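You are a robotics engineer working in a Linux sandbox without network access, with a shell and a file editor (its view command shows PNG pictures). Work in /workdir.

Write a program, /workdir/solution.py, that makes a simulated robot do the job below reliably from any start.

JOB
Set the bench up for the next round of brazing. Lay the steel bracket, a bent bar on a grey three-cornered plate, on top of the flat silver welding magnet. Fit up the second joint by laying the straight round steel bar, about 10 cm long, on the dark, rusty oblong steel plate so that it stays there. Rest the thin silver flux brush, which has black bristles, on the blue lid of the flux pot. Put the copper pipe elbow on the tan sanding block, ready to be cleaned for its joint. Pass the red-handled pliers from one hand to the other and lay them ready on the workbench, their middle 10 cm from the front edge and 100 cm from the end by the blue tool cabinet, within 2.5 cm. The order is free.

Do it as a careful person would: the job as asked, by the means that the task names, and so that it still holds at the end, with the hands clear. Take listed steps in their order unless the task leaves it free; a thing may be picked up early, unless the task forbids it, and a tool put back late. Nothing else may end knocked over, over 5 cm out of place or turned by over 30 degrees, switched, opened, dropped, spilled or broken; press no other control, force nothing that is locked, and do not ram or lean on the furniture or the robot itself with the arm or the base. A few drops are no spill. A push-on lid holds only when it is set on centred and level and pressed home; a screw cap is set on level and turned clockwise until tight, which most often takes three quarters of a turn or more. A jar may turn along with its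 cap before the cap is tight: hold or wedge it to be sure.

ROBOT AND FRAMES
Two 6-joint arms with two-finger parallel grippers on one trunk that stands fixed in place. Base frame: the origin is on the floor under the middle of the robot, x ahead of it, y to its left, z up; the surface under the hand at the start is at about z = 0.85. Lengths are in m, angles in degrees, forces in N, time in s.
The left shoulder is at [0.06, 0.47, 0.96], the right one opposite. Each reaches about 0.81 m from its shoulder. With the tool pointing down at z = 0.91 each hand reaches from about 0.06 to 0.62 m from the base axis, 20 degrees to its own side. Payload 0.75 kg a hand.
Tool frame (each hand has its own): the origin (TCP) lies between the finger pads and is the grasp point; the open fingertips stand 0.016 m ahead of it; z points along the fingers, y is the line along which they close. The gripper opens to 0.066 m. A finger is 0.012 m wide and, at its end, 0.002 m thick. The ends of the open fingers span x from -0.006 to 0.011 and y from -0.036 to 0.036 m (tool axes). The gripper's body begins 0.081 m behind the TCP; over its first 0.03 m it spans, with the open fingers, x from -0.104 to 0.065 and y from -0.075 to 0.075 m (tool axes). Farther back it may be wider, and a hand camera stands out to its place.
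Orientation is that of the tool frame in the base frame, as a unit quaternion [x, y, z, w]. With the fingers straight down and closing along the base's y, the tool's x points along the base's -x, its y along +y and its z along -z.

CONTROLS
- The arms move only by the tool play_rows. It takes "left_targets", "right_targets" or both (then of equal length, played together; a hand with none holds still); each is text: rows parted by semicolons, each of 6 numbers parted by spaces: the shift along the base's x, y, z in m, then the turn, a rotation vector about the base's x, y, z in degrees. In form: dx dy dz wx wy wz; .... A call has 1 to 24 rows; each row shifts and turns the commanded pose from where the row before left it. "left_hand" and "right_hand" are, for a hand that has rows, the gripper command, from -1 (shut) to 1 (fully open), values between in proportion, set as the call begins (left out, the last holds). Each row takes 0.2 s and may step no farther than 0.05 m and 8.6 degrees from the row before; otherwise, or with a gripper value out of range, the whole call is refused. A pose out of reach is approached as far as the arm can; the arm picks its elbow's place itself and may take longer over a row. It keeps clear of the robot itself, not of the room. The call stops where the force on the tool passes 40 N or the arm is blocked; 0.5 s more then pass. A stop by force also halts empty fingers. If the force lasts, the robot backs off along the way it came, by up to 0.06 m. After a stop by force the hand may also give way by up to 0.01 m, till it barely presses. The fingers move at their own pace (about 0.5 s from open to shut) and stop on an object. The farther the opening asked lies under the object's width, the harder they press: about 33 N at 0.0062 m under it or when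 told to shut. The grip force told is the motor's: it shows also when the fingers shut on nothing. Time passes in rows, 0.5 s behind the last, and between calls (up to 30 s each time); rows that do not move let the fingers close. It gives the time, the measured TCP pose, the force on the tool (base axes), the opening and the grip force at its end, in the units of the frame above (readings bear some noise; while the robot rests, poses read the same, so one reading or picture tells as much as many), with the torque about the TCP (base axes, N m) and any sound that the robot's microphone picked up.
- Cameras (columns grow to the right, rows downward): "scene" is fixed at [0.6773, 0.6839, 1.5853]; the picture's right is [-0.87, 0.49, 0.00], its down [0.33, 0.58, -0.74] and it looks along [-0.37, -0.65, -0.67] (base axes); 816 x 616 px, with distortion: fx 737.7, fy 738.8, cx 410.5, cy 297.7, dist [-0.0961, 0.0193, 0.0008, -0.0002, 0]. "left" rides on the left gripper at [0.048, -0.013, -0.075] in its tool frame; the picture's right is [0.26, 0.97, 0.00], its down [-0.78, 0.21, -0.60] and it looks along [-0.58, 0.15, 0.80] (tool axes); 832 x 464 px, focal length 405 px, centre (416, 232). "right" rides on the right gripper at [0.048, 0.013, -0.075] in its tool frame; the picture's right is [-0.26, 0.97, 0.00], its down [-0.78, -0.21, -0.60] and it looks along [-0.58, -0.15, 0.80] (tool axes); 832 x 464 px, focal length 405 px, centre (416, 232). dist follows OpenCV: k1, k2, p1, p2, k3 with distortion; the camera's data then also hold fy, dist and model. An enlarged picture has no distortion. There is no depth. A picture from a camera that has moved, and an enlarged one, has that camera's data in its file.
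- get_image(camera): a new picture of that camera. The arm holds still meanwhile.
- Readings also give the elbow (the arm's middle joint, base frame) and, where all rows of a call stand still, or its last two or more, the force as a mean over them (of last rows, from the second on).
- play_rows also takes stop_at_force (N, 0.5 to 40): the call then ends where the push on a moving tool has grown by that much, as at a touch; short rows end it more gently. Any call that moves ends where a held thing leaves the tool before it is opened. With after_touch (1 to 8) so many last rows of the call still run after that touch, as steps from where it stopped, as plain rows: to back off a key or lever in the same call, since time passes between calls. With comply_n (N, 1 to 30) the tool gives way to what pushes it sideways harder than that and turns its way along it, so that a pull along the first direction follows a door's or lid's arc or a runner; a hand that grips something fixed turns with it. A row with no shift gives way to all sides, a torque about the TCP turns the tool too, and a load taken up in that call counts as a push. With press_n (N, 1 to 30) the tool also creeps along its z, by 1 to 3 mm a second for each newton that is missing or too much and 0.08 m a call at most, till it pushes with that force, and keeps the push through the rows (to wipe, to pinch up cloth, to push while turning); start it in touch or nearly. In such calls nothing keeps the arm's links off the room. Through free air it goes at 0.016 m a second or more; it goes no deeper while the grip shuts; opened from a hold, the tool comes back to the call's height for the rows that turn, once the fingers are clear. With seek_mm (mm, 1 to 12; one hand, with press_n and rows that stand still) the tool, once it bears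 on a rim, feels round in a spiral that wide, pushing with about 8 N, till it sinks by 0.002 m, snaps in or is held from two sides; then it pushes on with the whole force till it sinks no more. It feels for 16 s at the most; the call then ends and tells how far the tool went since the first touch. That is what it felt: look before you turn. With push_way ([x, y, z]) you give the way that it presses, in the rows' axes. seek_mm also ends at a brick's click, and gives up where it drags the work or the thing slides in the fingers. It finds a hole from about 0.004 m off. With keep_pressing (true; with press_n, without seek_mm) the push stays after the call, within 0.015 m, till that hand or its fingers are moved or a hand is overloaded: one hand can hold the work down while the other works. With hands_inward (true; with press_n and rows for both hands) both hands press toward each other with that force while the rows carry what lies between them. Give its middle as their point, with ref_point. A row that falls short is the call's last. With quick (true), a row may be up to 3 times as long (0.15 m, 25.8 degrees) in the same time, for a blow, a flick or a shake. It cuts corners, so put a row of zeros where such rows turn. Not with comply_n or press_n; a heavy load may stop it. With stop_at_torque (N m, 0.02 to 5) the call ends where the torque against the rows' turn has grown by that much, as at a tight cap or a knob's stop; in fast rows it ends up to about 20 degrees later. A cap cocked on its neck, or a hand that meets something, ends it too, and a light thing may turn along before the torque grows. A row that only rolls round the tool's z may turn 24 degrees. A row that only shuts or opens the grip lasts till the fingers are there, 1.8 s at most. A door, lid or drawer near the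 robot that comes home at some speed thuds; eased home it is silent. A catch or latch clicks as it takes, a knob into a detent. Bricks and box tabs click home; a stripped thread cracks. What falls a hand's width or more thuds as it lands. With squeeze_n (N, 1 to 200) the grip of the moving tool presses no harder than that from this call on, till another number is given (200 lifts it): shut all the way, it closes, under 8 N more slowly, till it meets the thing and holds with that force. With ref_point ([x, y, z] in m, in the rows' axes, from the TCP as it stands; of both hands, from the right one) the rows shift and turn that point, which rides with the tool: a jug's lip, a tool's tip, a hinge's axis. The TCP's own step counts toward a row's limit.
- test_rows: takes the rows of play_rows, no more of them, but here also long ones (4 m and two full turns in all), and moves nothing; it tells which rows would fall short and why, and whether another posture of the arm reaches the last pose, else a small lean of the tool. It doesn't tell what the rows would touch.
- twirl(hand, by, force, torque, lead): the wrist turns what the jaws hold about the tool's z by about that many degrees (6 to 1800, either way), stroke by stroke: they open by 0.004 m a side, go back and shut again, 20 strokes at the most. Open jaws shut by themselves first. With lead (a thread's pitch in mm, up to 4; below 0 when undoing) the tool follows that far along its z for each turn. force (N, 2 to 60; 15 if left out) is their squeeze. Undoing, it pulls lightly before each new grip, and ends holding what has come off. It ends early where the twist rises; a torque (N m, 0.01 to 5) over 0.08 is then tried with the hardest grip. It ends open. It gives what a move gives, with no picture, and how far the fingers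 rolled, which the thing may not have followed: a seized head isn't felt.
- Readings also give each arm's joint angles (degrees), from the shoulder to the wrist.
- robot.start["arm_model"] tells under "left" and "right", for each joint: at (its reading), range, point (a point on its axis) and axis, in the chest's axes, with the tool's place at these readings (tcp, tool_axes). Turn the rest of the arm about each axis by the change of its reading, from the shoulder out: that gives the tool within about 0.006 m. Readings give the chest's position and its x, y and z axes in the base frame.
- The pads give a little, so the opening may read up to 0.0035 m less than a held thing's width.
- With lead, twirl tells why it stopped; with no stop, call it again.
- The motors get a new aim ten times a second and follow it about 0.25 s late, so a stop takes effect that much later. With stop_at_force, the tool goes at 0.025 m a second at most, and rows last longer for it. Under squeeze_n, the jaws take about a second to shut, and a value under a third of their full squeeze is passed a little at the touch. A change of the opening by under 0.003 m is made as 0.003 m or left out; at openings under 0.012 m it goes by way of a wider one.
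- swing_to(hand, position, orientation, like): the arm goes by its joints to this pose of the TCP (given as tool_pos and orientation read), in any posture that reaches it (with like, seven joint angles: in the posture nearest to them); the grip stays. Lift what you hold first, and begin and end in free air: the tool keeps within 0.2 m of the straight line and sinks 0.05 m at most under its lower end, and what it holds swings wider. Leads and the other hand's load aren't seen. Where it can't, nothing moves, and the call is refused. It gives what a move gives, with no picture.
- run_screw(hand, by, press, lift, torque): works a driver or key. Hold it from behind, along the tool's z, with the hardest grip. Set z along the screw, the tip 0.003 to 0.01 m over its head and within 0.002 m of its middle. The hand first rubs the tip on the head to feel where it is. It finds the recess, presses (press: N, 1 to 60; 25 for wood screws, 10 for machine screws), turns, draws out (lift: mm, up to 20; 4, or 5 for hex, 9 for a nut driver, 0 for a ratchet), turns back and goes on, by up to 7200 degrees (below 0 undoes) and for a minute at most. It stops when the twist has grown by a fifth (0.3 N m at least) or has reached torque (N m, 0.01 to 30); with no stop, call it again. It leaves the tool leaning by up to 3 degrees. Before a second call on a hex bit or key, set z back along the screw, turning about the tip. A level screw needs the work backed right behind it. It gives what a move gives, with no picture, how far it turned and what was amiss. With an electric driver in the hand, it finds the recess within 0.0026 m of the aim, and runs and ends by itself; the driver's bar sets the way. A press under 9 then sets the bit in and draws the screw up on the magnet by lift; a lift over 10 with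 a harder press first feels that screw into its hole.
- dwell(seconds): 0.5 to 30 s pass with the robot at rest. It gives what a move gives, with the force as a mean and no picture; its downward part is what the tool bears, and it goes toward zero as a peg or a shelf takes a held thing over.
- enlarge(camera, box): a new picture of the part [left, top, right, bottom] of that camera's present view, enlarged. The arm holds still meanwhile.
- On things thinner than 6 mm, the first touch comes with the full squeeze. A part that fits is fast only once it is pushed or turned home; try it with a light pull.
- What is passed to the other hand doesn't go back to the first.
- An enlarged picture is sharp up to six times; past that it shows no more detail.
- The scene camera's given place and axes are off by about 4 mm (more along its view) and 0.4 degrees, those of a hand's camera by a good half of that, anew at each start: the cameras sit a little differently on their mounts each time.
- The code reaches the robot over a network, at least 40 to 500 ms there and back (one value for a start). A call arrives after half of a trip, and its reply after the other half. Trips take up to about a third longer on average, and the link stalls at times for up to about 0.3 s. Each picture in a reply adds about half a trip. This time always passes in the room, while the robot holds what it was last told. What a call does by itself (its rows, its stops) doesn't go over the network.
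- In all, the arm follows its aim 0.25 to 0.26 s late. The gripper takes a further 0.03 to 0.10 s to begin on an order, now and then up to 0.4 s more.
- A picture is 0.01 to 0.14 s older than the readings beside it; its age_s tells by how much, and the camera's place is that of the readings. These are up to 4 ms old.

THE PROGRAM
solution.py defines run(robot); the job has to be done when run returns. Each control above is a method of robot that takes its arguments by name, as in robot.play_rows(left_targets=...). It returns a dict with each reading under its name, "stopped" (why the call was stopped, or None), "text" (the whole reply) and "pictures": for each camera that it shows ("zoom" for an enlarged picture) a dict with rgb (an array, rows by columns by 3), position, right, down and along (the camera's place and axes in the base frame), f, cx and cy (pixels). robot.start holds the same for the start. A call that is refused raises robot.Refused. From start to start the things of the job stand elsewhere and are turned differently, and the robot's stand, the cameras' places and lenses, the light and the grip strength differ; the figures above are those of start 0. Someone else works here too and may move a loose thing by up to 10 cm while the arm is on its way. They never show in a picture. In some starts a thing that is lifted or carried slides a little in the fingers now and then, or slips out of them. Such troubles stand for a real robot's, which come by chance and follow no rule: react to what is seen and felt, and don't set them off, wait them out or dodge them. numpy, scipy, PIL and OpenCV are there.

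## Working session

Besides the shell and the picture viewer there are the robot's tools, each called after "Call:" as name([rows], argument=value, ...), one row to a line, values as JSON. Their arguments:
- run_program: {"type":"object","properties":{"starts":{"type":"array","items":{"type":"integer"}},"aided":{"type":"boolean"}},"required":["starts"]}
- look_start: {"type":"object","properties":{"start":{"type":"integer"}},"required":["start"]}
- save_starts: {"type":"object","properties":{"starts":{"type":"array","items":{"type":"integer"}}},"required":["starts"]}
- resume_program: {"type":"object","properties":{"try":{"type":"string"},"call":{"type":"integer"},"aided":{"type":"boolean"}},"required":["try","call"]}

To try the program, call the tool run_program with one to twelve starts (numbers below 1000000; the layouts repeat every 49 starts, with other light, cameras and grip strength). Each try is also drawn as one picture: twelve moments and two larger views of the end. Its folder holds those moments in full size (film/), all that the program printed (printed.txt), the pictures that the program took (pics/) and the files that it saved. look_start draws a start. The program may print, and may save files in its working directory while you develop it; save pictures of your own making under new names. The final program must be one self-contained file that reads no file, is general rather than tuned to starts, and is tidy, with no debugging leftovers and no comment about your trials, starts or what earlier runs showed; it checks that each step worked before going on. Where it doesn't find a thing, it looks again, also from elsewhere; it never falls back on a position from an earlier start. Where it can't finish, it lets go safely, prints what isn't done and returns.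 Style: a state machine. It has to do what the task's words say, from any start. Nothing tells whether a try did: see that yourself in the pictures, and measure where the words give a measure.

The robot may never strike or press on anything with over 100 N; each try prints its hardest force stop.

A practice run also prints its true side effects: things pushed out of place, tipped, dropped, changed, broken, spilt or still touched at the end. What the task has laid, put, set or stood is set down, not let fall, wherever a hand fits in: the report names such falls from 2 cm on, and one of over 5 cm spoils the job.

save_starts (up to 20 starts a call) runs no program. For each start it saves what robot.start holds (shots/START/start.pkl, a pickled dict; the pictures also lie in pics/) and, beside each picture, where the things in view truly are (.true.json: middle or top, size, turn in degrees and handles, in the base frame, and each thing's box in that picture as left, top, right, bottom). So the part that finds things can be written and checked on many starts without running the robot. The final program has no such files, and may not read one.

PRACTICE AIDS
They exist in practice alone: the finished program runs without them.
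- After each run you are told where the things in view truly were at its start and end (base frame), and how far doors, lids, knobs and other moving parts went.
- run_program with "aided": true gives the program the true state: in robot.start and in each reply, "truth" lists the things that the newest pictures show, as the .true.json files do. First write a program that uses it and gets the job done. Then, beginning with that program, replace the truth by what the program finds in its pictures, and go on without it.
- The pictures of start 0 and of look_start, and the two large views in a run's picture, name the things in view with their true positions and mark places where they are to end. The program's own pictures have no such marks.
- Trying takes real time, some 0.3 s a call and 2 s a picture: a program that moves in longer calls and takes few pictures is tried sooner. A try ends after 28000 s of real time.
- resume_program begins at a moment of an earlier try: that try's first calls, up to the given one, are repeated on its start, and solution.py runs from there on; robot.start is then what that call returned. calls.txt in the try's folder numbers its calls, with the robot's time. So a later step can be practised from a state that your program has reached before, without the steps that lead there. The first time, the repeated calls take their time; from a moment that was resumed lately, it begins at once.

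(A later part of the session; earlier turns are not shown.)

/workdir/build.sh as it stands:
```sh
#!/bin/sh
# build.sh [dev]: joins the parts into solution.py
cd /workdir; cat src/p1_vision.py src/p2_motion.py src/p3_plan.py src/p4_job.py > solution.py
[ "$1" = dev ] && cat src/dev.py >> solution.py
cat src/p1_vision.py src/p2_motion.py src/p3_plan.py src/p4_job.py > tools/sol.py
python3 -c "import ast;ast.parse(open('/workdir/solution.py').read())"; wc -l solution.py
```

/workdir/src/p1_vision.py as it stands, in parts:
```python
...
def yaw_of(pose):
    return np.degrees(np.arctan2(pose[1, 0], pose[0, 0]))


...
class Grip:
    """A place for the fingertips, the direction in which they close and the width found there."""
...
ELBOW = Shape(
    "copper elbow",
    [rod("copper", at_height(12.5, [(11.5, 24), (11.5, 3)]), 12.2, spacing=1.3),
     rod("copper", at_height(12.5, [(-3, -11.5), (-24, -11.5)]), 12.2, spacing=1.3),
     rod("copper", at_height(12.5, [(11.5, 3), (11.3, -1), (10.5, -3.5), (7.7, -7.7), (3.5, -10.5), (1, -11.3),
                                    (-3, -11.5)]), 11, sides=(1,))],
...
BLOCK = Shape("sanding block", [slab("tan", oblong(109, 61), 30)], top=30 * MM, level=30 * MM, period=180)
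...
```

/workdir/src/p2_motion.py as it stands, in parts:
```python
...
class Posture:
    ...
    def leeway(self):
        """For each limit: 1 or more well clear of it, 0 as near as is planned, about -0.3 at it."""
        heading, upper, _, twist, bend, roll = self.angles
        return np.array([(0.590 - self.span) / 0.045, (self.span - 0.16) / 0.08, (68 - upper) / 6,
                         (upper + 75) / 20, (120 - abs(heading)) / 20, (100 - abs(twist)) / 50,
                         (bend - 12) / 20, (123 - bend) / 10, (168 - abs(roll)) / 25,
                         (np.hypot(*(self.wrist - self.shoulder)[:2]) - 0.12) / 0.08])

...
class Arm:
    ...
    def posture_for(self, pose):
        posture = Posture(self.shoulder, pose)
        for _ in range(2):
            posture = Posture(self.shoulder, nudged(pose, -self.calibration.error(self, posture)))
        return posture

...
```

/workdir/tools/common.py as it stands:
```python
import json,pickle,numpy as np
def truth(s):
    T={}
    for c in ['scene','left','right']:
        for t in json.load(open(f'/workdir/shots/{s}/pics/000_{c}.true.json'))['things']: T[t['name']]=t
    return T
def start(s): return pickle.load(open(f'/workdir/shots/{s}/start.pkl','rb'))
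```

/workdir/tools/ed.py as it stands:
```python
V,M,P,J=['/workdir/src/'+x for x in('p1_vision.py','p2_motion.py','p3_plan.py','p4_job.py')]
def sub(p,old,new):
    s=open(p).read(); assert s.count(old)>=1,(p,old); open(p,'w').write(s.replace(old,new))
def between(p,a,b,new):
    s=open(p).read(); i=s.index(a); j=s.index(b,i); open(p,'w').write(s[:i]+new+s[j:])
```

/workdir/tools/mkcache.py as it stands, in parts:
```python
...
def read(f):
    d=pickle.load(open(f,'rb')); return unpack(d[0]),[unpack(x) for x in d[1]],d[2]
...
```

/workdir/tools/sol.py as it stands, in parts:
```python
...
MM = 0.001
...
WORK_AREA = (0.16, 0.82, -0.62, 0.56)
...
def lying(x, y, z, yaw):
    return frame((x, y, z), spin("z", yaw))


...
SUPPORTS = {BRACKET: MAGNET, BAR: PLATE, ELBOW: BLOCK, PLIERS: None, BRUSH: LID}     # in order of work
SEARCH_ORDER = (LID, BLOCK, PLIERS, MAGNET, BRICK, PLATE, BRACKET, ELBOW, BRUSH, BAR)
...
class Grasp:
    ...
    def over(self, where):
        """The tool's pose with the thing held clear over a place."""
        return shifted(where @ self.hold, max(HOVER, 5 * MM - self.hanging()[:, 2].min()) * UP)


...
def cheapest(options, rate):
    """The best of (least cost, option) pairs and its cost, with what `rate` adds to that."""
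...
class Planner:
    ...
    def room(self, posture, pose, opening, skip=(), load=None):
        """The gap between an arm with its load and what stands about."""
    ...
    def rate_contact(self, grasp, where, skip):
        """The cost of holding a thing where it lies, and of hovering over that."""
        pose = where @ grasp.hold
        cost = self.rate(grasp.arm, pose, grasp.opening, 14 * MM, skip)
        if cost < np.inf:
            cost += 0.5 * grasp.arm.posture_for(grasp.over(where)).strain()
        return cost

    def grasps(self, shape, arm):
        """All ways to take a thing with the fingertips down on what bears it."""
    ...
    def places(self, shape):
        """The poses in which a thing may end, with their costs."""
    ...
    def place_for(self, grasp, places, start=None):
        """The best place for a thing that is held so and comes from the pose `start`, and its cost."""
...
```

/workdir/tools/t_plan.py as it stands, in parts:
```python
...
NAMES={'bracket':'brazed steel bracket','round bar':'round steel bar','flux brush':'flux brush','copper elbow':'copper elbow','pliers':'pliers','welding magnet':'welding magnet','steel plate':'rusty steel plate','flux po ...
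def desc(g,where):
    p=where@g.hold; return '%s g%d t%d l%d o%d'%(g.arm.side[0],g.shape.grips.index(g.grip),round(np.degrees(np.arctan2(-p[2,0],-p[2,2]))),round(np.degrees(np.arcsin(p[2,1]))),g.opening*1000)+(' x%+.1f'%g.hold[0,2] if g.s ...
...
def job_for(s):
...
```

```bash
cd /workdir/tools && cat > t41.py <<'E'
from t_plan import *
job=job_for(41); P=job.planner
sh=ELBOW; st=P.things[sh]; ends=P.places(sh)
print('elbow',st[:3,3],yaw_of(st),'block',P.things[BLOCK][:3,3], [a.shoulder for a in job.arms])
print(sh.grips)
for arm in job.arms:
    rows=[]
    for g in P.grasps(sh,arm):
        pc=P.rate_contact(g,st,(sh,))
        pose=st@g.hold; po=arm.posture_for(pose)
        rows.append((g.cost+pc,desc(g,st),g.cost,po.span,po.leeway().argmin(),po.leeway().min(),P.room(po,pose,g.opening,(sh,))))
    rows.sort(key=lambda r:(r[0],r[3]))
    print(arm.side,'picks')
    for r in rows[:10]: print('  %.1f %s gc %.1f span %.3f lim %d %.2f room %.3f'%r)
    rows=[]
    for g in P.grasps(sh,arm):
        pl,c=P.place_for(g,ends)
        if c<np.inf: rows.append((g.cost+c,desc(g,pl),arm.posture_for(g.over(pl)).span,yaw_of(pl)))
    rows.sort(key=lambda r:r[0]); print(arm.side,'places',len(rows))
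    for r in rows[:10]: print('  %.1f %s span %.3f yaw %.0f'%r)
E
time python3 t41.py; sed -n 330,420p ../src/p2_motion.py; grep -n "^ELBOW\|^BLOCK\|^class Grip" -A12 ../src/p1_vision.py | head -120
```

```text
elbow [0.657 0.15  0.85 ] 177.0 block [0.683 0.05  0.85 ] [array([0.06  , 0.4701, 0.9598]), array([ 0.06  , -0.4699,  0.9598])]
[Grip(point=(11.5, 16), closing=0, width=24, opening=44, cost=0.0, droop=0.0), Grip(point=(-16, -11.5), closing=90, width=24, opening=44, cost=0.0, droop=0.0)]
left picks
  inf l g1 t-24 l10 o44 gc 8.3 span 0.604 lim 0 -0.30 room 0.039
  inf l g1 t-24 l10 o36 gc 10.2 span 0.604 lim 0 -0.30 room 0.039
  inf l g0 t-24 l-10 o44 gc 8.3 span 0.616 lim 0 -0.58 room 0.039
  inf l g0 t-24 l-10 o36 gc 10.2 span 0.616 lim 0 -0.58 room 0.039
  inf l g0 t12 l10 o44 gc 10.9 span 0.632 lim 0 -0.93 room 0.042
  inf l g0 t-12 l-10 o44 gc 7.1 span 0.632 lim 0 -0.93 room 0.039
  inf l g0 t-12 l-10 o36 gc 8.7 span 0.632 lim 0 -0.93 room 0.039
  inf l g1 t12 l-10 o44 gc 10.9 span 0.642 lim 0 -1.15 room 0.048
  inf l g1 t-12 l10 o44 gc 7.1 span 0.642 lim 0 -1.16 room 0.047
  inf l g1 t-12 l10 o36 gc 8.7 span 0.642 lim 0 -1.16 room 0.051
left places 24
  15.0 l g0 t49 l0 o44 span 0.590 yaw 50
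  16.0 l g0 t49 l0 o36 span 0.587 yaw 60
  16.0 l g1 t49 l0 o44 span 0.587 yaw -40
  16.2 l g1 t49 l0 o36 span 0.576 yaw -40
  17.0 l g1 t49 l10 o44 span 0.578 yaw -60
  17.1 l g1 t49 l-10 o44 span 0.576 yaw -40
  17.9 l g0 t49 l-10 o44 span 0.563 yaw 60
  18.5 l g1 t49 l-10 o36 span 0.576 yaw -40
  19.2 l g1 t49 l10 o36 span 0.578 yaw -60
  19.3 l g0 t42 l0 o44 span 0.588 yaw 60
right picks
  inf r g0 t49 l-10 o44 gc 9.6 span 0.712 lim 0 -2.70 room -0.022
  inf r g0 t49 l-10 o36 gc 11.8 span 0.712 lim 0 -2.70 room -0.022
  inf r g0 t42 l-10 o44 gc 8.2 span 0.723 lim 0 -2.95 room -0.012
  inf r g0 t42 l-10 o36 gc 10.4 span 0.723 lim 0 -2.95 room -0.012
  inf r g0 t49 l0 o44 gc 3.6 span 0.731 lim 0 -3.14 room -0.018
  inf r g0 t49 l0 o36 gc 5.1 span 0.731 lim 0 -3.14 room -0.018
  inf r g0 t34 l-10 o44 gc 7.5 span 0.738 lim 0 -3.30 room -0.002
  inf r g0 t34 l-10 o36 gc 9.8 span 0.738 lim 0 -3.30 room -0.002
  inf r g0 t-34 l10 o44 gc 8.5 span 0.740 lim 0 -3.33 room -0.005
  inf r g0 t-34 l10 o36 gc 9.8 span 0.740 lim 0 -3.33 room -0.005
right places 0
            self.anchored = True

    def commands_for(self, poses, start):
        """What leads the readings from `start` through these poses: each joint is commanded ahead by its lag."""
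        first, commands = Posture(self.shoulder, start), []
        angles = first.angles
        for pose in poses:
            posture = Posture(self.shoulder, pose)
            change = posture.angles - angles
            directions = np.where(np.abs(change) > self.PLAY, np.sign(change), self.directions)
            if not commands and (directions != self.directions).any():
                commands.append(angles + first.lag(directions))
            angles = np.where(change * directions > 0, posture.angles, angles)
            self.directions = directions
            commands.append(angles + posture.lag(directions))
        return [Posture.tool_pose(self.shoulder, command + self.offsets) for command in commands]

    def move(self, goal, pace, tolerance=np.inf):
        """Goes straight to a pose through free air, and mends up to three times what is left of it."""
        target = self.posture_for(goal).pose
        for _ in range(4):
            self.play(self.commands_for(self.way(self.reading, target, pace)[1:], self.reading))
            lag = Posture(self.shoulder, self.command).angles - self.posture.angles
            self.offsets = np.clip(lag - self.posture.lag(self.directions), -2.5, 2.5)
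            self.anchored &= np.abs(self.offsets).max() < 2.0
            left = distance_between(self.reading, target)
            if left > 50 * MM:
                self.anchored = False
                self.anchor()
                raise Mishap(f"the {self.side} arm has fallen short")
            if left < tolerance:
                break

    def touch_down(self, goal):
        """Sinks till the fingertips or the load rest on something. Gives the height over the goal."""
        self.move(shifted(goal, 20 * MM * UP), self.GENTLE, 3 * MM)
        self.move(shifted(goal, 9 * MM * UP), self.GENTLE)
        least = np.clip(np.linalg.norm((goal[:3, 3] - self.shoulder)[:2]) / 200, MM, 2 * MM)
        aim, free, height = self.reading, np.clip(self.push, 6, 10), self.pose[2, 3] - goal[2, 3]
        behind = min(height - 9 * MM, 0)
        while height > -14 * MM:
            step = np.clip(height - 4 * MM, least, 3 * least)
            self.play(self.commands_for([shifted(aim, -step * UP)], aim))
            aim, sunk = shifted(aim, -step * UP), height - (self.pose[2, 3] - goal[2, 3])
            height, behind = height - sunk, behind + step - max(sunk, 0)
            if sunk > 0.8 * MM:
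                behind = min(behind, 0.9 * MM)
            if behind > 2.6 * least or (step - sunk > 0.8 * MM and self.push > free + 6):
                return height
        raise Mishap(f"the {self.side} hand has met no surface")

    def relax(self):
        """Takes most of the push off what the hand rests on, without lifting it."""
        posture = self.posture
        angles = posture.angles + posture.lag(-0.4 * self.directions) + self.offsets
        self.play([Posture.tool_pose(self.shoulder, angles)])

    def ease_off(self):
        """Raises the command bit by bit, till the hand just leaves what it presses on."""
        height = self.reading[2, 3]
        command = self.commands_for([shifted(self.reading, 4 * MM * UP)], self.reading)[-1]
        for short in np.arange(7, -8, -1.5) * MM:
            self.play([shifted(command, -short * UP)])
            if self.reading[2, 3] > height + 0.4 * MM:
                break

    def set_opening(self, opening):
        self.play([self.command] * 3, **{f"{self.side}_hand": float(np.clip(2 * opening / WIDEST - 1, -1, 1))})

    def solids(self, fingers_only=False):
        """Convex sets of points that cover the arm as it stands."""
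        pose, posture = self.pose, self.posture
        solids = [carry(pose, points) for part in FINGER for points in both_fingers(part, self.width)]
        if not fingers_only:
            cube = box(-45, 45, -45, 45, -45, 45).reshape(-1, 3)
            solids += [carry(pose, part.reshape(-1, 3)) for part in BODY]
            solids += [np.r_[cube + posture.elbow, cube + end] for end in (posture.shoulder, posture.wrist)]
        return solids
418:class Grip:
419-    """A place for the fingertips, the direction in which they close and the width found there."""
420-    point: tuple
421-    closing: float
422-    width: float
423-    opening: float
424-    cost: float = 0.0
425-    droop: float = 0.0      # how far the thing may then hang down, per distance from the fingers
426-
427-
428-@dataclass(eq=False)
429-class Shape:
430-    name: str
--
604:ELBOW = Shape(
605-    "copper elbow",
606-    [rod("copper", at_height(12.5, [(11.5, 24), (11.5, 3)]), 12.2, spacing=1.3),
607-     rod("copper", at_height(12.5, [(-3, -11.5), (-24, -11.5)]), 12.2, spacing=1.3),
608-     rod("copper", at_height(12.5, [(11.5, 3), (11.3, -1), (10.5, -3.5), (7.7, -7.7), (3.5, -10.5), (1, -11.3),
609-                                    (-3, -11.5)]), 11, sides=(1,))],
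610-    top=25 * MM, level=12.5 * MM, middle=(1, -1),
611-    grips=[Grip((11.5, 16), 0, 24, 44), Grip((-16, -11.5), 90, 24, 44)])
612-PLIERS = Shape(
613-    "pliers",
614-    [rod("red", at_height(8, [(-86, 20.5), (-53, 21.3), (-23, 19.2), (14, 14)]), 6.5, (0,)),
615-     rod("red", at_height(8, [(-86, -20.5), (-53, -21.3), (-23, -19.2), (14, -14)]), 6.5, (0,)),
616-     slab("steel", [(32, -11), (68, -12), (86, -6.5), (86, 6.5), (68, 12), (32, 11)], 13)],
--
627:BLOCK = Shape("sanding block", [slab("tan", oblong(109, 61), 30)], top=30 * MM, level=30 * MM, period=180)
628-BRICK = Shape("fire brick", [slab("pale", oblong(230, 114), 64, 4)], top=66 * MM, level=64 * MM, period=180,
629-              area=(0.30, 0.96, -0.10, 0.70))
630-TORCH = Shape("gas torch", [slab("orange", circle(42), 2, 5)], top=0.24, level=2 * MM, period=1, crown=0.24)
real	0m3.607s
user	0m3.260s
sys	0m0.153s
```

```bash
cd /workdir/tools && cat > t_reach.py <<'E'
from t_plan import *
job=job_for(41); P=job.planner; L=job.arms[0]
far={sh:[] for sh in SEARCH_ORDER}
for s in range(49):
    try: T=truth(s)
    except Exception as e: print(s,e); continue
    for sh in SEARCH_ORDER:
        t=T.get(NAMES[sh.name])
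        if t: far[sh].append((min(np.hypot(*(np.array(t['centre'][:2])-a.shoulder[:2])) for a in job.arms),s))
for sh in SEARCH_ORDER: print(sh.name,len(far[sh]),' '.join('%.3f(%d)'%p for p in sorted(far[sh])[::-1][:7]),'min %.3f'%min(far[sh])[0])
P.things.clear()
for sh in SUPPORTS:
    gs=list(P.grasps(sh,L)); print(sh.name,len(gs))
    for d in (0.58,0.62,0.66,0.68,0.70,0.72,0.74,0.76):
        row=''
        for yaw in range(0,360,15):
            h=np.radians(-30); w=lying(L.shoulder[0]+d*np.cos(h),L.shoulder[1]+d*np.sin(h),.85,yaw-30)
            g,c=cheapest([(g.cost,g) for g in gs],lambda g:P.rate_contact(g,w,(sh,)))
            row+=' %2.0f'%c if g else '  -'
        print('  %.2f'%d,row,flush=True)
E
time python3 t_reach.py
```

```text
flux pot 49 0.652(40) 0.648(41) 0.645(30) 0.628(15) 0.627(39) 0.624(27) 0.620(13) min 0.485
sanding block 49 0.756(40) 0.751(41) 0.736(39) 0.732(27) 0.728(13) 0.719(43) 0.719(42) min 0.552
pliers 49 0.715(6) 0.688(13) 0.684(31) 0.653(27) 0.638(38) 0.630(8) 0.626(10) min 0.234
welding magnet 48 0.726(6) 0.700(39) 0.697(27) 0.693(13) 0.685(43) 0.684(42) 0.683(45) min 0.430
fire brick 19 0.720(44) 0.700(32) 0.685(28) 0.682(11) 0.682(9) 0.674(37) 0.666(16) min 0.593
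steel plate 49 0.578(42) 0.566(41) 0.563(40) 0.563(16) 0.555(44) 0.554(39) 0.528(17) min 0.325
bracket 49 0.566(39) 0.537(35) 0.528(42) 0.528(46) 0.521(10) 0.518(23) 0.514(45) min 0.286
copper elbow 49 0.689(13) 0.678(40) 0.677(41) 0.673(12) 0.659(35) 0.650(46) 0.636(45) min 0.455
flux brush 49 0.601(27) 0.552(12) 0.540(9) 0.523(25) 0.521(30) 0.512(45) 0.512(41) min 0.377
round bar 49 0.537(13) 0.526(27) 0.520(41) 0.519(28) 0.489(12) 0.463(47) 0.455(37) min 0.192
bracket 145
  0.58   7 10  6  4  4  4  4  2  1  1  1  1  1  1  1  2  2  8 10  9  9 10 10  9
  0.62  11 13 15  9  9  9  9  8  4  2  1  1  1  2  2  2  6 18 16 11 10 10 11 11
  0.66  15 21 14 12 12 13  -  - 12  5  2  2  2  2  3  6 19  - 22 17 13 13 14 14
  0.68  18  - 15 12 13 17  -  - 26 10  4  2  2  3  4 14  -  -  - 20 17 14 15 16
  0.70  24  - 18 14 17  -  -  -  - 15  7  4  4  5  8  -  -  -  - 26 20 18 18 18
  0.72   -  -  -  -  -  -  -  -  -  - 14  7  6  8 19  -  -  -  -  - 24 21 21 23
  0.74   -  -  -  -  -  -  -  -  -  -  - 16 12  -  -  -  -  -  -  - 32 27 28 32
  0.76   -  -  -  -  -  -  -  -  -  -  -  -  -  -  -  -  -  -  -  -  -  -  -  -
round bar 324
  0.58   0  0  0  1  1  4  6  4  1  1  0  0  0  0  0  1  1  4  6  4  1  1  0  0
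  0.62   1  1  1  1  4 13  - 13  4  1  1  1  1  1  1  1  4 13  - 13  4  1  1  1
  0.66   1  2  2  4 13  -  -  - 13  4  2  2  1  2  2  4 13  -  -  - 13  4  2  2
  0.68   2  2  3  8 22  -  -  - 22  8  3  2  2  2  3  8 22  -  -  - 22  8  3  2
  0.70   3  3  5 14  -  -  -  -  - 14  5  3  3  3  5 14  -  -  -  -  - 14  5  3
  0.72   4  5  8 21  -  -  -  -  - 21  8  5  4  5  8 21  -  -  -  -  - 21  8  5
  0.74   6  7 17  -  -  -  -  -  -  - 17  7  6  7 17  -  -  -  -  -  -  - 17  7
  0.76  11 14  -  -  -  -  -  -  -  -  - 14 11 14  -  -  -  -  -  -  -  -  - 14
copper elbow 130
  0.58   0  0  0  1  0  0  0  0  0  0  0  2  6  6  6  7  6  6  6  2  0  0  0  0
  0.62   1  1  1  2  1  1  1  1  1  1  2  9 15 12  8  8  8 12 15  9  2  1  1  1
  0.66   1  1  2  6  2  1  1  1  2  2 10  -  -  -  -  -  -  -  -  - 10  2  2  1
  0.68   2  2  4 12  4  2  2  2  2  6 17  -  -  -  -  -  -  -  -  - 17  6  2  2
  0.70   2  3  7 18  7  3  2  2  4 12  -  -  -  -  -  -  -  -  -  -  - 12  4  2
  0.72   5  5 13  - 13  5  5  5  8 19  -  -  -  -  -  -  -  -  -  -  - 19  8  5
  0.74   8 12  -  -  - 12  8  9 16  -  -  -  -  -  -  -  -  -  -  -  -  - 16  9
  0.76  21  -  -  -  -  - 21 19  -  -  -  -  -  -  -  -  -  -  -  -  -  -  - 19
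pliers 70
  0.58   0  0  0  0  1  4  -  4  1  1  0  0  0  0  0  1  1  4  -  4  1  0  0  0
  0.62   1  1  1  1  3  -  -  -  4  1  1  1  1  1  1  1  4  -  -  -  3  1  1  1
  0.66   1  1  2  3  -  -  -  -  -  4  2  2  1  2  2  4  -  -  -  -  -  3  2  1
  0.68   2  2  3  5  -  -  -  -  - 10  3  2  2  2  3 10  -  -  -  -  -  5  3  2
  0.70   2  3  3 11  -  -  -  -  -  -  6  4  3  4  6  -  -  -  -  -  - 11  3  3
  0.72   3  3  6  -  -  -  -  -  -  - 13  6  5  6 13  -  -  -  -  -  -  -  6  3
  0.74   4  5 10  -  -  -  -  -  -  -  - 12 10 12  -  -  -  -  -  -  -  - 10  5
  0.76   7  7  -  -  -  -  -  -  -  -  -  -  -  -  -  -  -  -  -  -  -  -  -  7
flux brush 324
  0.58   0  0  0  1  1  4  6  4  1  1  0  0  0  0  0  1  1  4  6  4  1  1  0  0
  0.62   1  1  1  1  4 13  - 13  4  2  1  1  1  1  1  2  4 13  - 13  4  1  1  1
  0.66   1  2  2  4 13  -  -  - 14  4  2  2  1  2  2  4 14  -  -  - 13  4  2  2
  0.68   2  2  3  8 22  -  -  - 22  8  3  2  2  2  3  8 22  -  -  - 22  8  3  2
  0.70   2  3  5 14  -  -  -  -  - 15  5  3  3  3  5 15  -  -  -  -  - 14  5  3
  0.72   4  5  9 21  -  -  -  -  - 22 10  5  5  5 10 22  -  -  -  -  - 21  9  5
  0.74   6  7 17  -  -  -  -  -  -  - 18  9  7  9 18  -  -  -  -  -  -  - 17  7
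  0.76  11 14  -  -  -  -  -  -  -  -  - 20 13 20  -  -  -  -  -  -  -  -  - 14
real	0m34.816s
user	0m31.716s
sys	0m0.202s
```

```bash
cd /workdir && python3 - <<'E'
p='src/p1_vision.py'
s=open(p).read()
old="""    grips=[Grip((11.5, 16), 0, 24, 44), Grip((-16, -11.5), 90, 24, 44)])
"""
new="""    grips=[Grip((11.5, 16), 0, 24, 44), Grip((-16, -11.5), 90, 24, 44),
           Grip((0, -2), 0, 47.5, 66, 3.0), Grip((2, 0), 90, 47.5, 66, 3.0)])
"""
assert s.count(old)==1
open(p,'w').write(s.replace(old,new))
E
./build.sh dev; cd tools; sed -i 's/^for sh in SUPPORTS:/for sh in [x for x in SUPPORTS if len(sys.argv)<2 or sys.argv[1] in x.name]:/' t_reach.py; python3 t_reach.py elbow | tail -9; python3 t41.py; sed -n 425,635p ../src/p1_vision.py
```

```text
1895 solution.py
copper elbow 130
  0.58   0  0  0  1  0  0  0  0  0  0  0  2  6  6  6  7  6  6  6  2  0  0  0  0
  0.62   1  1  1  2  1  1  1  1  1  1  2  9 15 12  8  8  8 12 15  9  2  1  1  1
  0.66   1  1  2  6  2  1  1  1  2  2 10  -  -  -  -  -  -  -  -  - 10  2  2  1
  0.68   2  2  4 12  4  2  2  2  2  6 17  -  -  -  -  -  -  -  -  - 17  6  2  2
  0.70   2  3  7 18  7  3  2  2  4 12  -  -  -  -  -  -  -  -  -  -  - 12  4  2
  0.72   5  5 13  - 13  5  5  5  8 19  -  -  -  -  -  -  -  -  -  -  - 19  8  5
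  0.74   8 12  -  -  - 12  8  9 16  -  -  -  -  -  -  -  -  -  -  -  -  - 16  9
  0.76  21  -  -  -  -  - 21 19  -  -  -  -  -  -  -  -  -  -  -  -  -  -  - 19
elbow [0.657 0.15  0.85 ] 177.0 block [0.683 0.05  0.85 ] [array([0.06  , 0.4701, 0.9598]), array([ 0.06  , -0.4699,  0.9598])]
[Grip(point=(11.5, 16), closing=0, width=24, opening=44, cost=0.0, droop=0.0), Grip(point=(-16, -11.5), closing=90, width=24, opening=44, cost=0.0, droop=0.0), Grip(point=(0, -2), closing=0, width=47.5, opening=66, cost=3.0, droop=0.0), Grip(point=(2, 0), closing=90, width=47.5, opening=66, cost=3.0, droop=0.0)]
left picks
  inf l g1 t-24 l10 o44 gc 8.3 span 0.604 lim 0 -0.30 room 0.039
  inf l g1 t-24 l10 o36 gc 10.2 span 0.604 lim 0 -0.30 room 0.039
  inf l g0 t-24 l-10 o44 gc 8.3 span 0.616 lim 0 -0.58 room 0.039
  inf l g0 t-24 l-10 o36 gc 10.2 span 0.616 lim 0 -0.58 room 0.039
  inf l g0 t12 l10 o44 gc 10.9 span 0.632 lim 0 -0.93 room 0.042
  inf l g0 t-12 l-10 o44 gc 7.1 span 0.632 lim 0 -0.93 room 0.039
  inf l g0 t-12 l-10 o36 gc 8.7 span 0.632 lim 0 -0.93 room 0.039
  inf l g1 t12 l-10 o44 gc 10.9 span 0.642 lim 0 -1.15 room 0.048
  inf l g1 t-12 l10 o44 gc 7.1 span 0.642 lim 0 -1.16 room 0.047
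  inf l g1 t-12 l10 o36 gc 8.7 span 0.642 lim 0 -1.16 room 0.051
left places 24
  15.0 l g0 t49 l0 o44 span 0.590 yaw 50
  16.0 l g0 t49 l0 o36 span 0.587 yaw 60
  16.0 l g1 t49 l0 o44 span 0.587 yaw -40
  16.2 l g1 t49 l0 o36 span 0.576 yaw -40
  17.0 l g1 t49 l10 o44 span 0.578 yaw -60
  17.1 l g1 t49 l-10 o44 span 0.576 yaw -40
  17.9 l g0 t49 l-10 o44 span 0.563 yaw 60
  18.5 l g1 t49 l-10 o36 span 0.576 yaw -40
  19.2 l g1 t49 l10 o36 span 0.578 yaw -60
  19.3 l g0 t42 l0 o44 span 0.588 yaw 60
right picks
  inf r g0 t49 l-10 o44 gc 9.6 span 0.712 lim 0 -2.70 room -0.022
  inf r g0 t49 l-10 o36 gc 11.8 span 0.712 lim 0 -2.70 room -0.022
  inf r g0 t42 l-10 o44 gc 8.2 span 0.723 lim 0 -2.95 room -0.012
  inf r g0 t42 l-10 o36 gc 10.4 span 0.723 lim 0 -2.95 room -0.012
  inf r g0 t49 l0 o44 gc 3.6 span 0.731 lim 0 -3.14 room -0.018
  inf r g0 t49 l0 o36 gc 5.1 span 0.731 lim 0 -3.14 room -0.018
  inf r g0 t34 l-10 o44 gc 7.5 span 0.738 lim 0 -3.30 room -0.002
  inf r g0 t34 l-10 o36 gc 9.8 span 0.738 lim 0 -3.30 room -0.002
  inf r g0 t-34 l10 o44 gc 8.5 span 0.740 lim 0 -3.33 room -0.005
  inf r g0 t-34 l10 o36 gc 9.8 span 0.740 lim 0 -3.33 room -0.005
right places 0
    droop: float = 0.0      # how far the thing may then hang down, per distance from the fingers


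@dataclass(eq=False)
class Shape:
    name: str
    parts: list
    top: float              # height, in m
    level: float            # height at which it is searched for, in m
    period: float = 360.0   # it looks the same after this turn
    middle: tuple = (0, 0)  # the point that is laid on, or that is laid on it
    grips: list = field(default_factory=list)
    crown: float = 0.0      # height of slender parts over its top, which may stand out sideways
    area: tuple = WORK_AREA

    def __post_init__(self):
        for key in ("points", "along", "outward", "inner", "outer", "weight", "mate", "balls"):
            setattr(self, key, np.concatenate([getattr(part, key) for part in self.parts]))
        self.mate = self.mate.astype(int) + np.arange(len(self.mate))
        self.colours = np.concatenate([[part.colour] * len(part.weight) for part in self.parts])
        self.thin = np.concatenate([[part.mate.any()] * len(part.weight) for part in self.parts])
        self.radius = np.hypot(*self.balls[:, :2].T).max() + self.balls[:, 3].max()
        self.middle = np.r_[self.middle, 0] * MM
        self.half = round(self.radius / MM) + 60
        free = np.ones((2 * self.half + 1,) * 2, np.uint8)
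        for part in self.parts:
            balls = (part.balls / MM + (self.half, self.half, 0, 0)).round().astype(np.int32)
            if not balls[:, 3].any():
                cv2.fillConvexPoly(free, cv2.convexHull(balls[:, :2].copy()), 0)
            for x, y, _, radius in balls.tolist():
                cv2.circle(free, (x, y), radius, 0, -1)
        outside, inside = (cv2.distanceTransform(mask, cv2.DIST_L2, 5) for mask in (free, 1 - free))
        self.distances = (outside - inside).T * MM
        self.depth = -self.distances.min()      # the radius of the widest circle within the footprint

    def beside(self, pose, points):
        """How far points lie outside the thing's footprint; below 0 they lie within it."""
        local = (points - pose[:3, 3]) @ pose[:3, :2] / MM
        cells = local.round().clip(-self.half, self.half).astype(int)
        beyond = np.linalg.norm(local - cells, axis=-1) * MM
        return self.distances[cells[:, 0] + self.half, cells[:, 1] + self.half] + beyond

    def gaps(self, pose, points):
        """How far points are from the column in which the thing lies."""
        above = points[:, 2] - pose[2, 3] - self.top - self.crown
        beside = self.beside(pose, points) - 0.42 * np.clip(above + self.crown, 0, self.crown)
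        return np.where(np.minimum(beside, above) > 0, np.hypot(beside, above), np.maximum(beside, above))

    def solids(self, pose):
        """Convex sets of points that cover the thing."""
        covers = []
        for part in self.parts:
            corners = (part.balls[:, None, :3] + part.balls[:, None, 3:] * STAR).reshape(-1, 3) * (1, 1, 0)
            covers.append(carry(pose, np.r_[corners, corners + self.top * UP]))
        return covers

    def evidence(self, view, poses):
        """For each pose and stretch of outline: how clearly it shows, and whether it is in view."""
        turn = poses[:, :3, :3].transpose(0, 2, 1)
        points, along, outward = (array.reshape(-1, 3) @ turn
                                  for array in (self.points, self.along, self.outward))
        points = points + poses[:, None, :3, 3]
        outward = outward + unit(np.cross(along, points - view.position))
        tones, shown = [], True
        for offset in (self.inner, self.outer):
            tone, seen = view.sample(points + outward * np.repeat(offset, 4)[:, None])
            tones.append(tone.reshape(len(poses), -1, 4, 3).mean(2))
            shown = shown & seen.reshape(len(poses), -1, 4).all(2)
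        contrast = np.linalg.norm((tones[0] - tones[1]) * (1.0, 2.5, 3.0), axis=-1)
        fill = np.zeros_like(contrast)
        for colour in set(self.colours):
            mine = self.colours == colour
            fill[:, mine] = colour_match(tones[0][:, mine], colour)
        clearness = contrast / (contrast + 0.25) * (0.2 + 0.8 * fill) + 1e-6
        return 2 / (1 / clearness + 1 / clearness[:, self.mate]), shown & shown[:, self.mate]

    def rate(self, views, poses, alike=False):
        """Merit for choosing among poses, mean clearness and the share of the outline in view.

        If the poses are alike, only what is in view at the first of them counts.
        """
        total, count, weight = 0.0, 0, self.weight / self.weight.sum()
        for view in views:
            clearness, seen = self.evidence(view, poses)
            seen &= seen[0] | (not alike)
            total, count = total + clearness * seen, count + seen
        clearness, share = total / np.maximum(count, 1), (count > 0) @ weight
        return ((clearness - 0.3) * count ** 0.25) @ weight, clearness @ weight / (share + 1e-6), share

    def fit(self, views, pose, reach, twists=None):
        """The best pose near the given one; it may move by mixtures of the unit twists."""
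        if twists is None:
            twists = np.array([[1, 0, 0, 0, 0, 0], [0, 1, 0, 0, 0, 0], [0, 0, 0, 0, 0, 1 / self.radius]])
        step = 2 * MM
        count = max(1, round(reach / step))
        while step > 0.2 * MM:
            moves = np.array(list(itertools.product(range(-count, count + 1), repeat=len(twists))))
            moves = moves[np.argsort(np.abs(moves).sum(1))] * step @ twists
            poses = np.tile(pose, (len(moves), 1, 1))
            poses[:, :3, :3] = Rotation.from_rotvec(moves[:, 3:]).as_matrix() @ pose[:3, :3]
            poses[:, :3, 3] += moves[:, :3]
            merit, clearness, share = self.rate(views, poses, True)
            best = merit.argmax()
            pose, count = poses[best], 1
            step *= 0.85 if best else 0.5
        return Sighting(pose, merit[best], clearness[best], share[best])

    def candidates(self, view, area, z, count):
        """Poses on a level plane at which the thing's main colour has about its outline."""
        step, part = np.clip(self.top / 6, 2 * MM, 4 * MM), self.parts[0]
        top = view.from_above(area, step, z + self.level)
        colour = cv2.GaussianBlur(colour_match(top.tone, part.colour) * top.seen, (0, 0), 0.7)
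        left, upper, width, height = cv2.boundingRect(cv2.dilate(np.uint8(colour > 0.2), None, iterations=30))
        window = np.s_[upper:upper + height + 1, left:left + width + 1]
        colour, places = colour[window].copy(), top.points(z + self.level)[window]
        mine = self.colours == part.colour
        across = (self.outward + np.cross(self.along, UP))[mine]
        inner = self.points[mine] + across * self.inner[mine, None, None]
        outer = self.points[mine] + across * (self.outer[mine, None, None] + 4 * MM)
        sides = np.sign(self.mate - np.arange(len(self.mate)))[mine]
        half = int(self.radius / step) + 6

        def fit(yaw, side):
            kernel = np.zeros((2 * half + 1,) * 2, np.float32)
            for points, sign in ((inner, 1.0), (outer[sides * side >= 0], -0.8)):
                cells = (points.reshape(-1, 3) @ spin("z", yaw).T / step).round().astype(int) + half
                np.add.at(kernel, (cells[:, 0], cells[:, 1]), sign / len(cells))
            return np.uint8(250 * cv2.filter2D(colour, -1, kernel, borderType=cv2.BORDER_CONSTANT).clip(0, 1))

        yaws = np.arange(0, self.period, np.clip(np.degrees(5 * MM / self.radius), 3, 10))
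        fits = [np.min([fit(yaw, side) for side in {sides.min(), sides.max()}], 0) for yaw in yaws]
        fits, found = np.array(fits), []
        while len(found) < count and fits.max() > 250 * 0.15:
            turn, row, column = np.unravel_index(fits.argmax(), fits.shape)
            found.append(lying(*places[row, column, :2], z, yaws[turn]))
            alike = np.abs(wrap(yaws - yaws[turn], self.period)) < 25
            fits[alike, max(row - 8, 0):row + 9, max(column - 8, 0):column + 9] = 0
            fits[alike] *= self.beside(found[-1], places.reshape(-1, 3)).reshape(colour.shape) > 5 * MM
        return found

    def whole(self, views, pose):
        """Whether a thin rod on the bench shows all along and ends where it should, as far as it is in view."""
        clearness, seen = map(np.concatenate, zip(*(self.evidence(view, pose[None]) for view in views)))
        return pose[2, 3] > BENCH_Z + MM or not (self.thin & seen.any(0) & ((clearness * seen).max(0) < 0.25)).any()

    def search(self, views, area, z=BENCH_Z, count=8):
        """The best sighting within an area, or None."""
        poses = [self.fit([view], pose, 4 * MM).pose
                 for view in views for pose in self.candidates(view, area, z, count)]
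        poses = np.array([pose for pose in poses if self.whole(views, pose)])
        return self.fit(views, poses[self.rate(views, poses)[0].argmax()], 2 * MM) if len(poses) else None


@dataclass
class Sighting:
    pose: np.ndarray
    merit: float
    clearness: float
    share: float


BRACKET = Shape(
    "bracket",
    [rod("dull", at_height(6, [(-5, 43), (21.6, 35.6), (39.6, 29), (53, 20.3), (60, 11.9), (62, 4.4),
                               (59, -3.2), (51.6, -8.6), (30.6, -16), (0.6, -28), (-30, -39)]), 3.5),
     slab("dull", [(-64.5, 52.4), (-63, 25.4), (-56.4, -10.7), (-46.5, -42), (-39.3, -53.3),
                   (-23.4, -9.2), (-4, 44)], 3)],
    top=11 * MM, level=5 * MM, middle=(-6, 4),
    grips=[Grip((3, 41), 77, 7, 24, 0.0, 0.8), Grip((0, -29), 111.5, 7, 24, 9.0, 0.8)])
BAR = Shape(
    "round bar", [rod("steel", at_height(3, [(-49.5, 0), (49.5, 0)]), 3, (0, -1), 6, paired=True)],
    top=6 * MM, level=3 * MM, period=180,
    grips=[Grip((0, 0), 90, 6, 26), Grip((-18, 0), 90, 6, 26, 1.0), Grip((18, 0), 90, 6, 26, 1.0)])
BRUSH = Shape(
    "flux brush",
    [rod("steel", at_height(3.5, [(-75, 0), (53, 0)]), 3.5, (0,), 5, paired=True),
     rod("black", at_height(3.5, [(55, 0), (75, 0)]), 4.5, (-1,))],
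    top=7 * MM, level=3.5 * MM, middle=(-2, 0),
    grips=[Grip((-2, 0), 90, 7, 26), Grip((-18, 0), 90, 7, 26, 1.0), Grip((14, 0), 90, 7, 26, 1.0)])
ELBOW = Shape(
    "copper elbow",
    [rod("copper", at_height(12.5, [(11.5, 24), (11.5, 3)]), 12.2, spacing=1.3),
     rod("copper", at_height(12.5, [(-3, -11.5), (-24, -11.5)]), 12.2, spacing=1.3),
     rod("copper", at_height(12.5, [(11.5, 3), (11.3, -1), (10.5, -3.5), (7.7, -7.7), (3.5, -10.5), (1, -11.3),
                                    (-3, -11.5)]), 11, sides=(1,))],
    top=25 * MM, level=12.5 * MM, middle=(1, -1),
    grips=[Grip((11.5, 16), 0, 24, 44), Grip((-16, -11.5), 90, 24, 44),
           Grip((0, -2), 0, 47.5, 66, 3.0), Grip((2, 0), 90, 47.5, 66, 3.0)])
PLIERS = Shape(
    "pliers",
    [rod("red", at_height(8, [(-86, 20.5), (-53, 21.3), (-23, 19.2), (14, 14)]), 6.5, (0,)),
     rod("red", at_height(8, [(-86, -20.5), (-53, -21.3), (-23, -19.2), (14, -14)]), 6.5, (0,)),
     slab("steel", [(32, -11), (68, -12), (86, -6.5), (86, 6.5), (68, 12), (32, 11)], 13)],
    top=16 * MM, level=8 * MM, middle=(0, -4),
    grips=[Grip((-10, 0), 90, 50, 66, 0.0, 0.15), Grip((-33, 0), 90, 53, 66, 0.3, 0.3),
           Grip((-50, 0), 90, 54, 66, 1.5, 0.6), Grip((4, 0), 90, 48, 66, 0.0, 0.15)])
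MAGNET = Shape(
    "welding magnet",
    [slab("steel", [(-69, 48.5), (-41.4, -48.6), (-32.4, -53.4), (68.5, -45.5), (63.9, -2.1),
                    (-17.4, 53.4)], 21)],
    top=21 * MM, level=21 * MM, middle=(-3, -4))
PLATE = Shape("steel plate", [slab("steel", oblong(100, 75), 3)], top=3 * MM, level=3 * MM, period=180)
LID = Shape("flux pot", [slab("blue", circle(36.5), 49)], top=49 * MM, level=49 * MM, period=1)
BLOCK = Shape("sanding block", [slab("tan", oblong(109, 61), 30)], top=30 * MM, level=30 * MM, period=180)
BRICK = Shape("fire brick", [slab("pale", oblong(230, 114), 64, 4)], top=66 * MM, level=64 * MM, period=180,
              area=(0.30, 0.96, -0.10, 0.70))
TORCH = Shape("gas torch", [slab("orange", circle(42), 2, 5)], top=0.24, level=2 * MM, period=1, crown=0.24)
```

```bash
cd /workdir && sed -n 330,418p src/p1_vision.py; cd tools; python3 -c "
from sol import *
print((ELBOW.balls/MM).round(1))
from common import truth
print(truth(41)['copper elbow'])"
```

```text
                   100 * np.linalg.inv(firmness))

    def register(self, view, pivot, doubt):
        """A fix for the view, or None. It may be turned by `doubt` degrees about the pivot."""
        count = int(np.clip(np.ceil(doubt / 2.5), 1, 3))
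        tilts = 2.5 * np.arange(-count, count + 1)
        for turns in ([(0, 0, 0)], itertools.product(tilts, tilts, 1.6 * tilts[count - 1:count + 2])):
            guesses = [view.at(nudged(view.pose, np.r_[0, 0, 0, np.radians(turn)], pivot)) for turn in turns]
            fits = [self.slide(guess) for guess in guesses]
            best = int(np.argmax([fit[0] for fit in fits]))
            fix = self.refine(view.at(shifted(guesses[best].pose, fits[best][1])), 0)
            for level in (0, 1, 1):
                fix = self.refine(fix.view, level)
            if fix.area > 30e-4 and fix.share > 0.55:
                return fix
        return None


# ---------------------------------------------------------------------------------------------
# Shapes, in mm in the thing's own frame: the origin lies under its middle, on what bears it.

@dataclass
class Part:
    """Stretches of an outline, four probes to each, and balls (x, y, z, radius) that fill it."""
    colour: str
    points: np.ndarray
    along: np.ndarray       # a rod's direction: its outline lies beside the axis as it is seen
    outward: np.ndarray     # the fixed direction across a slab's edge or a rod's end
    inner: np.ndarray
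    outer: np.ndarray
    weight: np.ndarray
    mate: np.ndarray        # how many stretches on the one lies that has to show with it
    balls: np.ndarray


def probes_along(corners, spacing):
    """Evenly spaced points and directions along a line of corners, in groups of four."""
    run = np.r_[0, np.cumsum(np.linalg.norm(np.diff(corners, axis=0), axis=1))]
    count = 4 * max(1, round(run[-1] / (4 * spacing)))
    marks = np.linspace(0, run[-1], count + 1)
    ends = np.stack([np.interp(marks, run, axis) for axis in corners.T], -1)
    return ((ends[1:] + ends[:-1]) / 2).reshape(-1, 4, 3), unit(np.diff(ends, axis=0)).reshape(-1, 4, 3)


def rod(colour, corners, radius, ends=(), spacing=2.5, sides=(1, -1), paired=False):
    """A round bar. If its sides are paired, a stretch counts only as far as both of them show."""
    corners, radius = np.array(corners, float) * MM, radius * MM
    points, along = probes_along(corners, spacing * MM)
    ones, inner = np.ones(len(points)), radius - 2 * MM if radius > 5 * MM else 0.3 * radius
    rows = [(points, side * along, 0 * along, ones * inner, ones * (radius + 1.5 * MM), ones * spacing / 2.5,
             ones * side * len(points) * paired) for side in sides]
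    for end in ends:
        outward = along[end, end] * (1 if end else -1)
        across = np.linspace(-0.4, 0.4, 4)[:, None] * radius * np.cross(UP, outward)
        rows.append(((corners[end] + across)[None], np.zeros((1, 4, 3)), np.tile(outward, (1, 4, 1)),
                     [-2.5 * MM], [2.5 * MM + 0.4 * radius], [2.0], [0]))
    axis = probes_along(corners, 2.5 * MM)[0].reshape(-1, 3)
    return Part(colour, *(np.concatenate(column) for column in zip(*rows)),
                np.c_[axis, np.full(len(axis), radius)])


def slab(colour, corners, top, spacing=2.5):
    """A flat top with its corners given counter-clockwise."""
    corners = np.c_[corners, np.full(len(corners), top)] * MM
    points, along = probes_along(np.r_[corners, corners[:1]], spacing * MM)
    outline, count = (corners[:, :2] / MM).astype(np.float32), len(points)
    (x0, y0), (x1, y1) = outline.min(0), outline.max(0)
    inside = [(x, y, top) for x in np.arange(x0, x1, 2 * spacing) for y in np.arange(y0, y1, 2 * spacing)
              if cv2.pointPolygonTest(outline, (float(x), float(y)), False) > 0]
    filling = np.r_[points.reshape(-1, 3), np.array(inside) * MM]
    return Part(colour, points, 0 * along, np.cross(along, UP), np.full(count, -2 * MM),
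                np.full(count, 2 * MM), np.ones(count), np.zeros(count), np.c_[filling, np.zeros(len(filling))])


def oblong(length, width):
    return np.array([(-1, -1), (1, -1), (1, 1), (-1, 1)]) * (length / 2, width / 2)


def circle(radius):
    angles = np.radians(np.arange(0, 360, 15))
    return radius * np.c_[np.cos(angles), np.sin(angles)]


def at_height(z, corners):
    return [(x, y, z) for x, y in corners]


@dataclass
class Grip:
[[ 11.5  22.7  12.5  12.2]
 [ 11.5  20.1  12.5  12.2]
 [ 11.5  17.4  12.5  12.2]
 [ 11.5  14.8  12.5  12.2]
 [ 11.5  12.2  12.5  12.2]
 [ 11.5   9.6  12.5  12.2]
 [ 11.5   6.9  12.5  12.2]
 [ 11.5   4.3  12.5  12.2]
 [ -4.3 -11.5  12.5  12.2]
 [ -6.9 -11.5  12.5  12.2]
 [ -9.6 -11.5  12.5  12.2]
 [-12.2 -11.5  12.5  12.2]
 [-14.8 -11.5  12.5  12.2]
 [-17.4 -11.5  12.5  12.2]
 [-20.1 -11.5  12.5  12.2]
 [-22.7 -11.5  12.5  12.2]
 [ 11.4   1.5  12.5  11. ]
 [ 11.   -1.3  12.5  11. ]
 [ 10.   -4.   12.5  11. ]
 [  8.5  -6.5  12.5  11. ]
 [  6.5  -8.5  12.5  11. ]
 [  4.  -10.   12.5  11. ]
 [  1.3 -11.   12.5  11. ]
 [ -1.5 -11.4  12.5  11. ]]
{'name': 'copper elbow', 'centre': [0.657, 0.15, 0.862], 'size': [0.048, 0.048, 0.025], 'yaw': 177.0, 'tilt': 0, 'foot_top_z': [0.85, 0.875], 'box': [771, 279, 827, 303]}
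```

```bash
cd /workdir && python3 - <<'E'
import sys; sys.path.insert(0,'tools')
from ed import *
sub(V,"""    area: tuple = WORK_AREA
""","""    bound: float = np.inf   # open ends are cut off square this far from its origin
    area: tuple = WORK_AREA
""")
sub(V,"""        outside, inside = (cv2.distanceTransform""","""        free[np.abs(np.indices(free.shape) - self.half).max(0) * MM > self.bound] = 1
        outside, inside = (cv2.distanceTransform""")
sub(V,"top=25 * MM, level=12.5 * MM, middle=(1, -1),","top=25 * MM, level=12.5 * MM, middle=(1, -1), bound=24.5 * MM,")
E
./build.sh dev; cd tools; python3 t_reach.py elbow | tail -9; python3 t41.py
```

```text
1897 solution.py
copper elbow 346
  0.58   0  0  0  1  0  0  0  0  0  0  0  2  3  3  3  4  3  3  3  2  0  0  0  0
  0.62   1  1  1  2  1  1  1  1  1  1  2  4  4  4  4  5  4  4  4  4  2  1  1  1
  0.66   1  1  2  6  2  1  1  1  2  2  5  5  5  5  5  8  5  5  5  5  5  2  2  1
  0.68   2  2  4 12  4  2  2  2  2  6  7  5  5  5  7 14  7  5  5  5  7  6  2  2
  0.70   2  3  7 18  7  3  2  2  4 12 11  7  7  7 11 19 11  7  7  7 11 12  4  2
  0.72   5  5 13  - 13  5  5  5  8 19 17 11  9 11 17  - 17 11  9 11 17 19  8  5
  0.74   8 12  -  -  - 12  8  9 16  -  - 20 16 20  -  -  - 20 16 20  -  - 16  9
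  0.76  21  -  -  -  -  - 21 19  -  -  -  -  -  -  -  -  -  -  -  -  -  -  - 19
elbow [0.657 0.15  0.85 ] 177.0 block [0.683 0.05  0.85 ] [array([0.06  , 0.4701, 0.9598]), array([ 0.06  , -0.4699,  0.9598])]
[Grip(point=(11.5, 16), closing=0, width=24, opening=44, cost=0.0, droop=0.0), Grip(point=(-16, -11.5), closing=90, width=24, opening=44, cost=0.0, droop=0.0), Grip(point=(0, -2), closing=0, width=47.5, opening=66, cost=3.0, droop=0.0), Grip(point=(2, 0), closing=90, width=47.5, opening=66, cost=3.0, droop=0.0)]
left picks
  11.3 l g3 t42 l-10 o66 gc 11.2 span 0.539 lim 6 0.89 room 0.017
  11.6 l g3 t34 l-10 o66 gc 10.5 span 0.561 lim 0 0.65 room 0.025
  11.8 l g3 t34 l0 o66 gc 4.5 span 0.578 lim 0 0.27 room 0.010
  12.1 l g3 t-34 l10 o66 gc 10.5 span 0.562 lim 0 0.61 room 0.014
  12.6 l g3 t42 l0 o66 gc 5.2 span 0.556 lim 0 0.75 room -0.000
  13.1 l g3 t-34 l0 o66 gc 4.5 span 0.579 lim 0 0.24 room 0.007
  13.2 l g3 t42 l-10 o58 gc 13.2 span 0.539 lim 6 0.89 room 0.017
  13.4 l g3 t34 l0 o58 gc 6.1 span 0.578 lim 0 0.27 room 0.010
  13.6 l g3 t34 l-10 o58 gc 12.4 span 0.561 lim 0 0.65 room 0.028
  14.2 l g3 t-34 l10 o58 gc 12.6 span 0.562 lim 0 0.61 room 0.014
left places 43
  15.0 l g0 t49 l0 o44 span 0.590 yaw 50
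  16.0 l g0 t49 l0 o36 span 0.587 yaw 60
  16.0 l g1 t49 l0 o44 span 0.587 yaw -40
  16.2 l g1 t49 l0 o36 span 0.576 yaw -40
  17.0 l g1 t49 l10 o44 span 0.578 yaw -60
  17.1 l g1 t49 l-10 o44 span 0.576 yaw -40
  17.9 l g0 t49 l-10 o44 span 0.563 yaw 60
  18.5 l g1 t49 l-10 o36 span 0.576 yaw -40
  19.2 l g1 t49 l10 o36 span 0.578 yaw -60
  19.3 l g0 t42 l0 o44 span 0.588 yaw 60
right picks
  inf r g0 t49 l-10 o44 gc 9.6 span 0.712 lim 0 -2.70 room -0.022
  inf r g0 t49 l-10 o36 gc 11.8 span 0.712 lim 0 -2.70 room -0.022
  inf r g0 t42 l-10 o44 gc 8.2 span 0.723 lim 0 -2.95 room -0.012
  inf r g0 t42 l-10 o36 gc 10.4 span 0.723 lim 0 -2.95 room -0.012
  inf r g2 t49 l-10 o66 gc 12.6 span 0.730 lim 0 -3.12 room -0.016
  inf r g2 t49 l-10 o58 gc 14.6 span 0.730 lim 0 -3.12 room -0.016
  inf r g0 t49 l0 o44 gc 3.6 span 0.731 lim 0 -3.14 room -0.018
  inf r g0 t49 l0 o36 gc 5.1 span 0.731 lim 0 -3.14 room -0.018
  inf r g0 t34 l-10 o44 gc 7.5 span 0.738 lim 0 -3.30 room -0.002
  inf r g0 t34 l-10 o36 gc 9.8 span 0.738 lim 0 -3.30 room -0.002
right places 0
```

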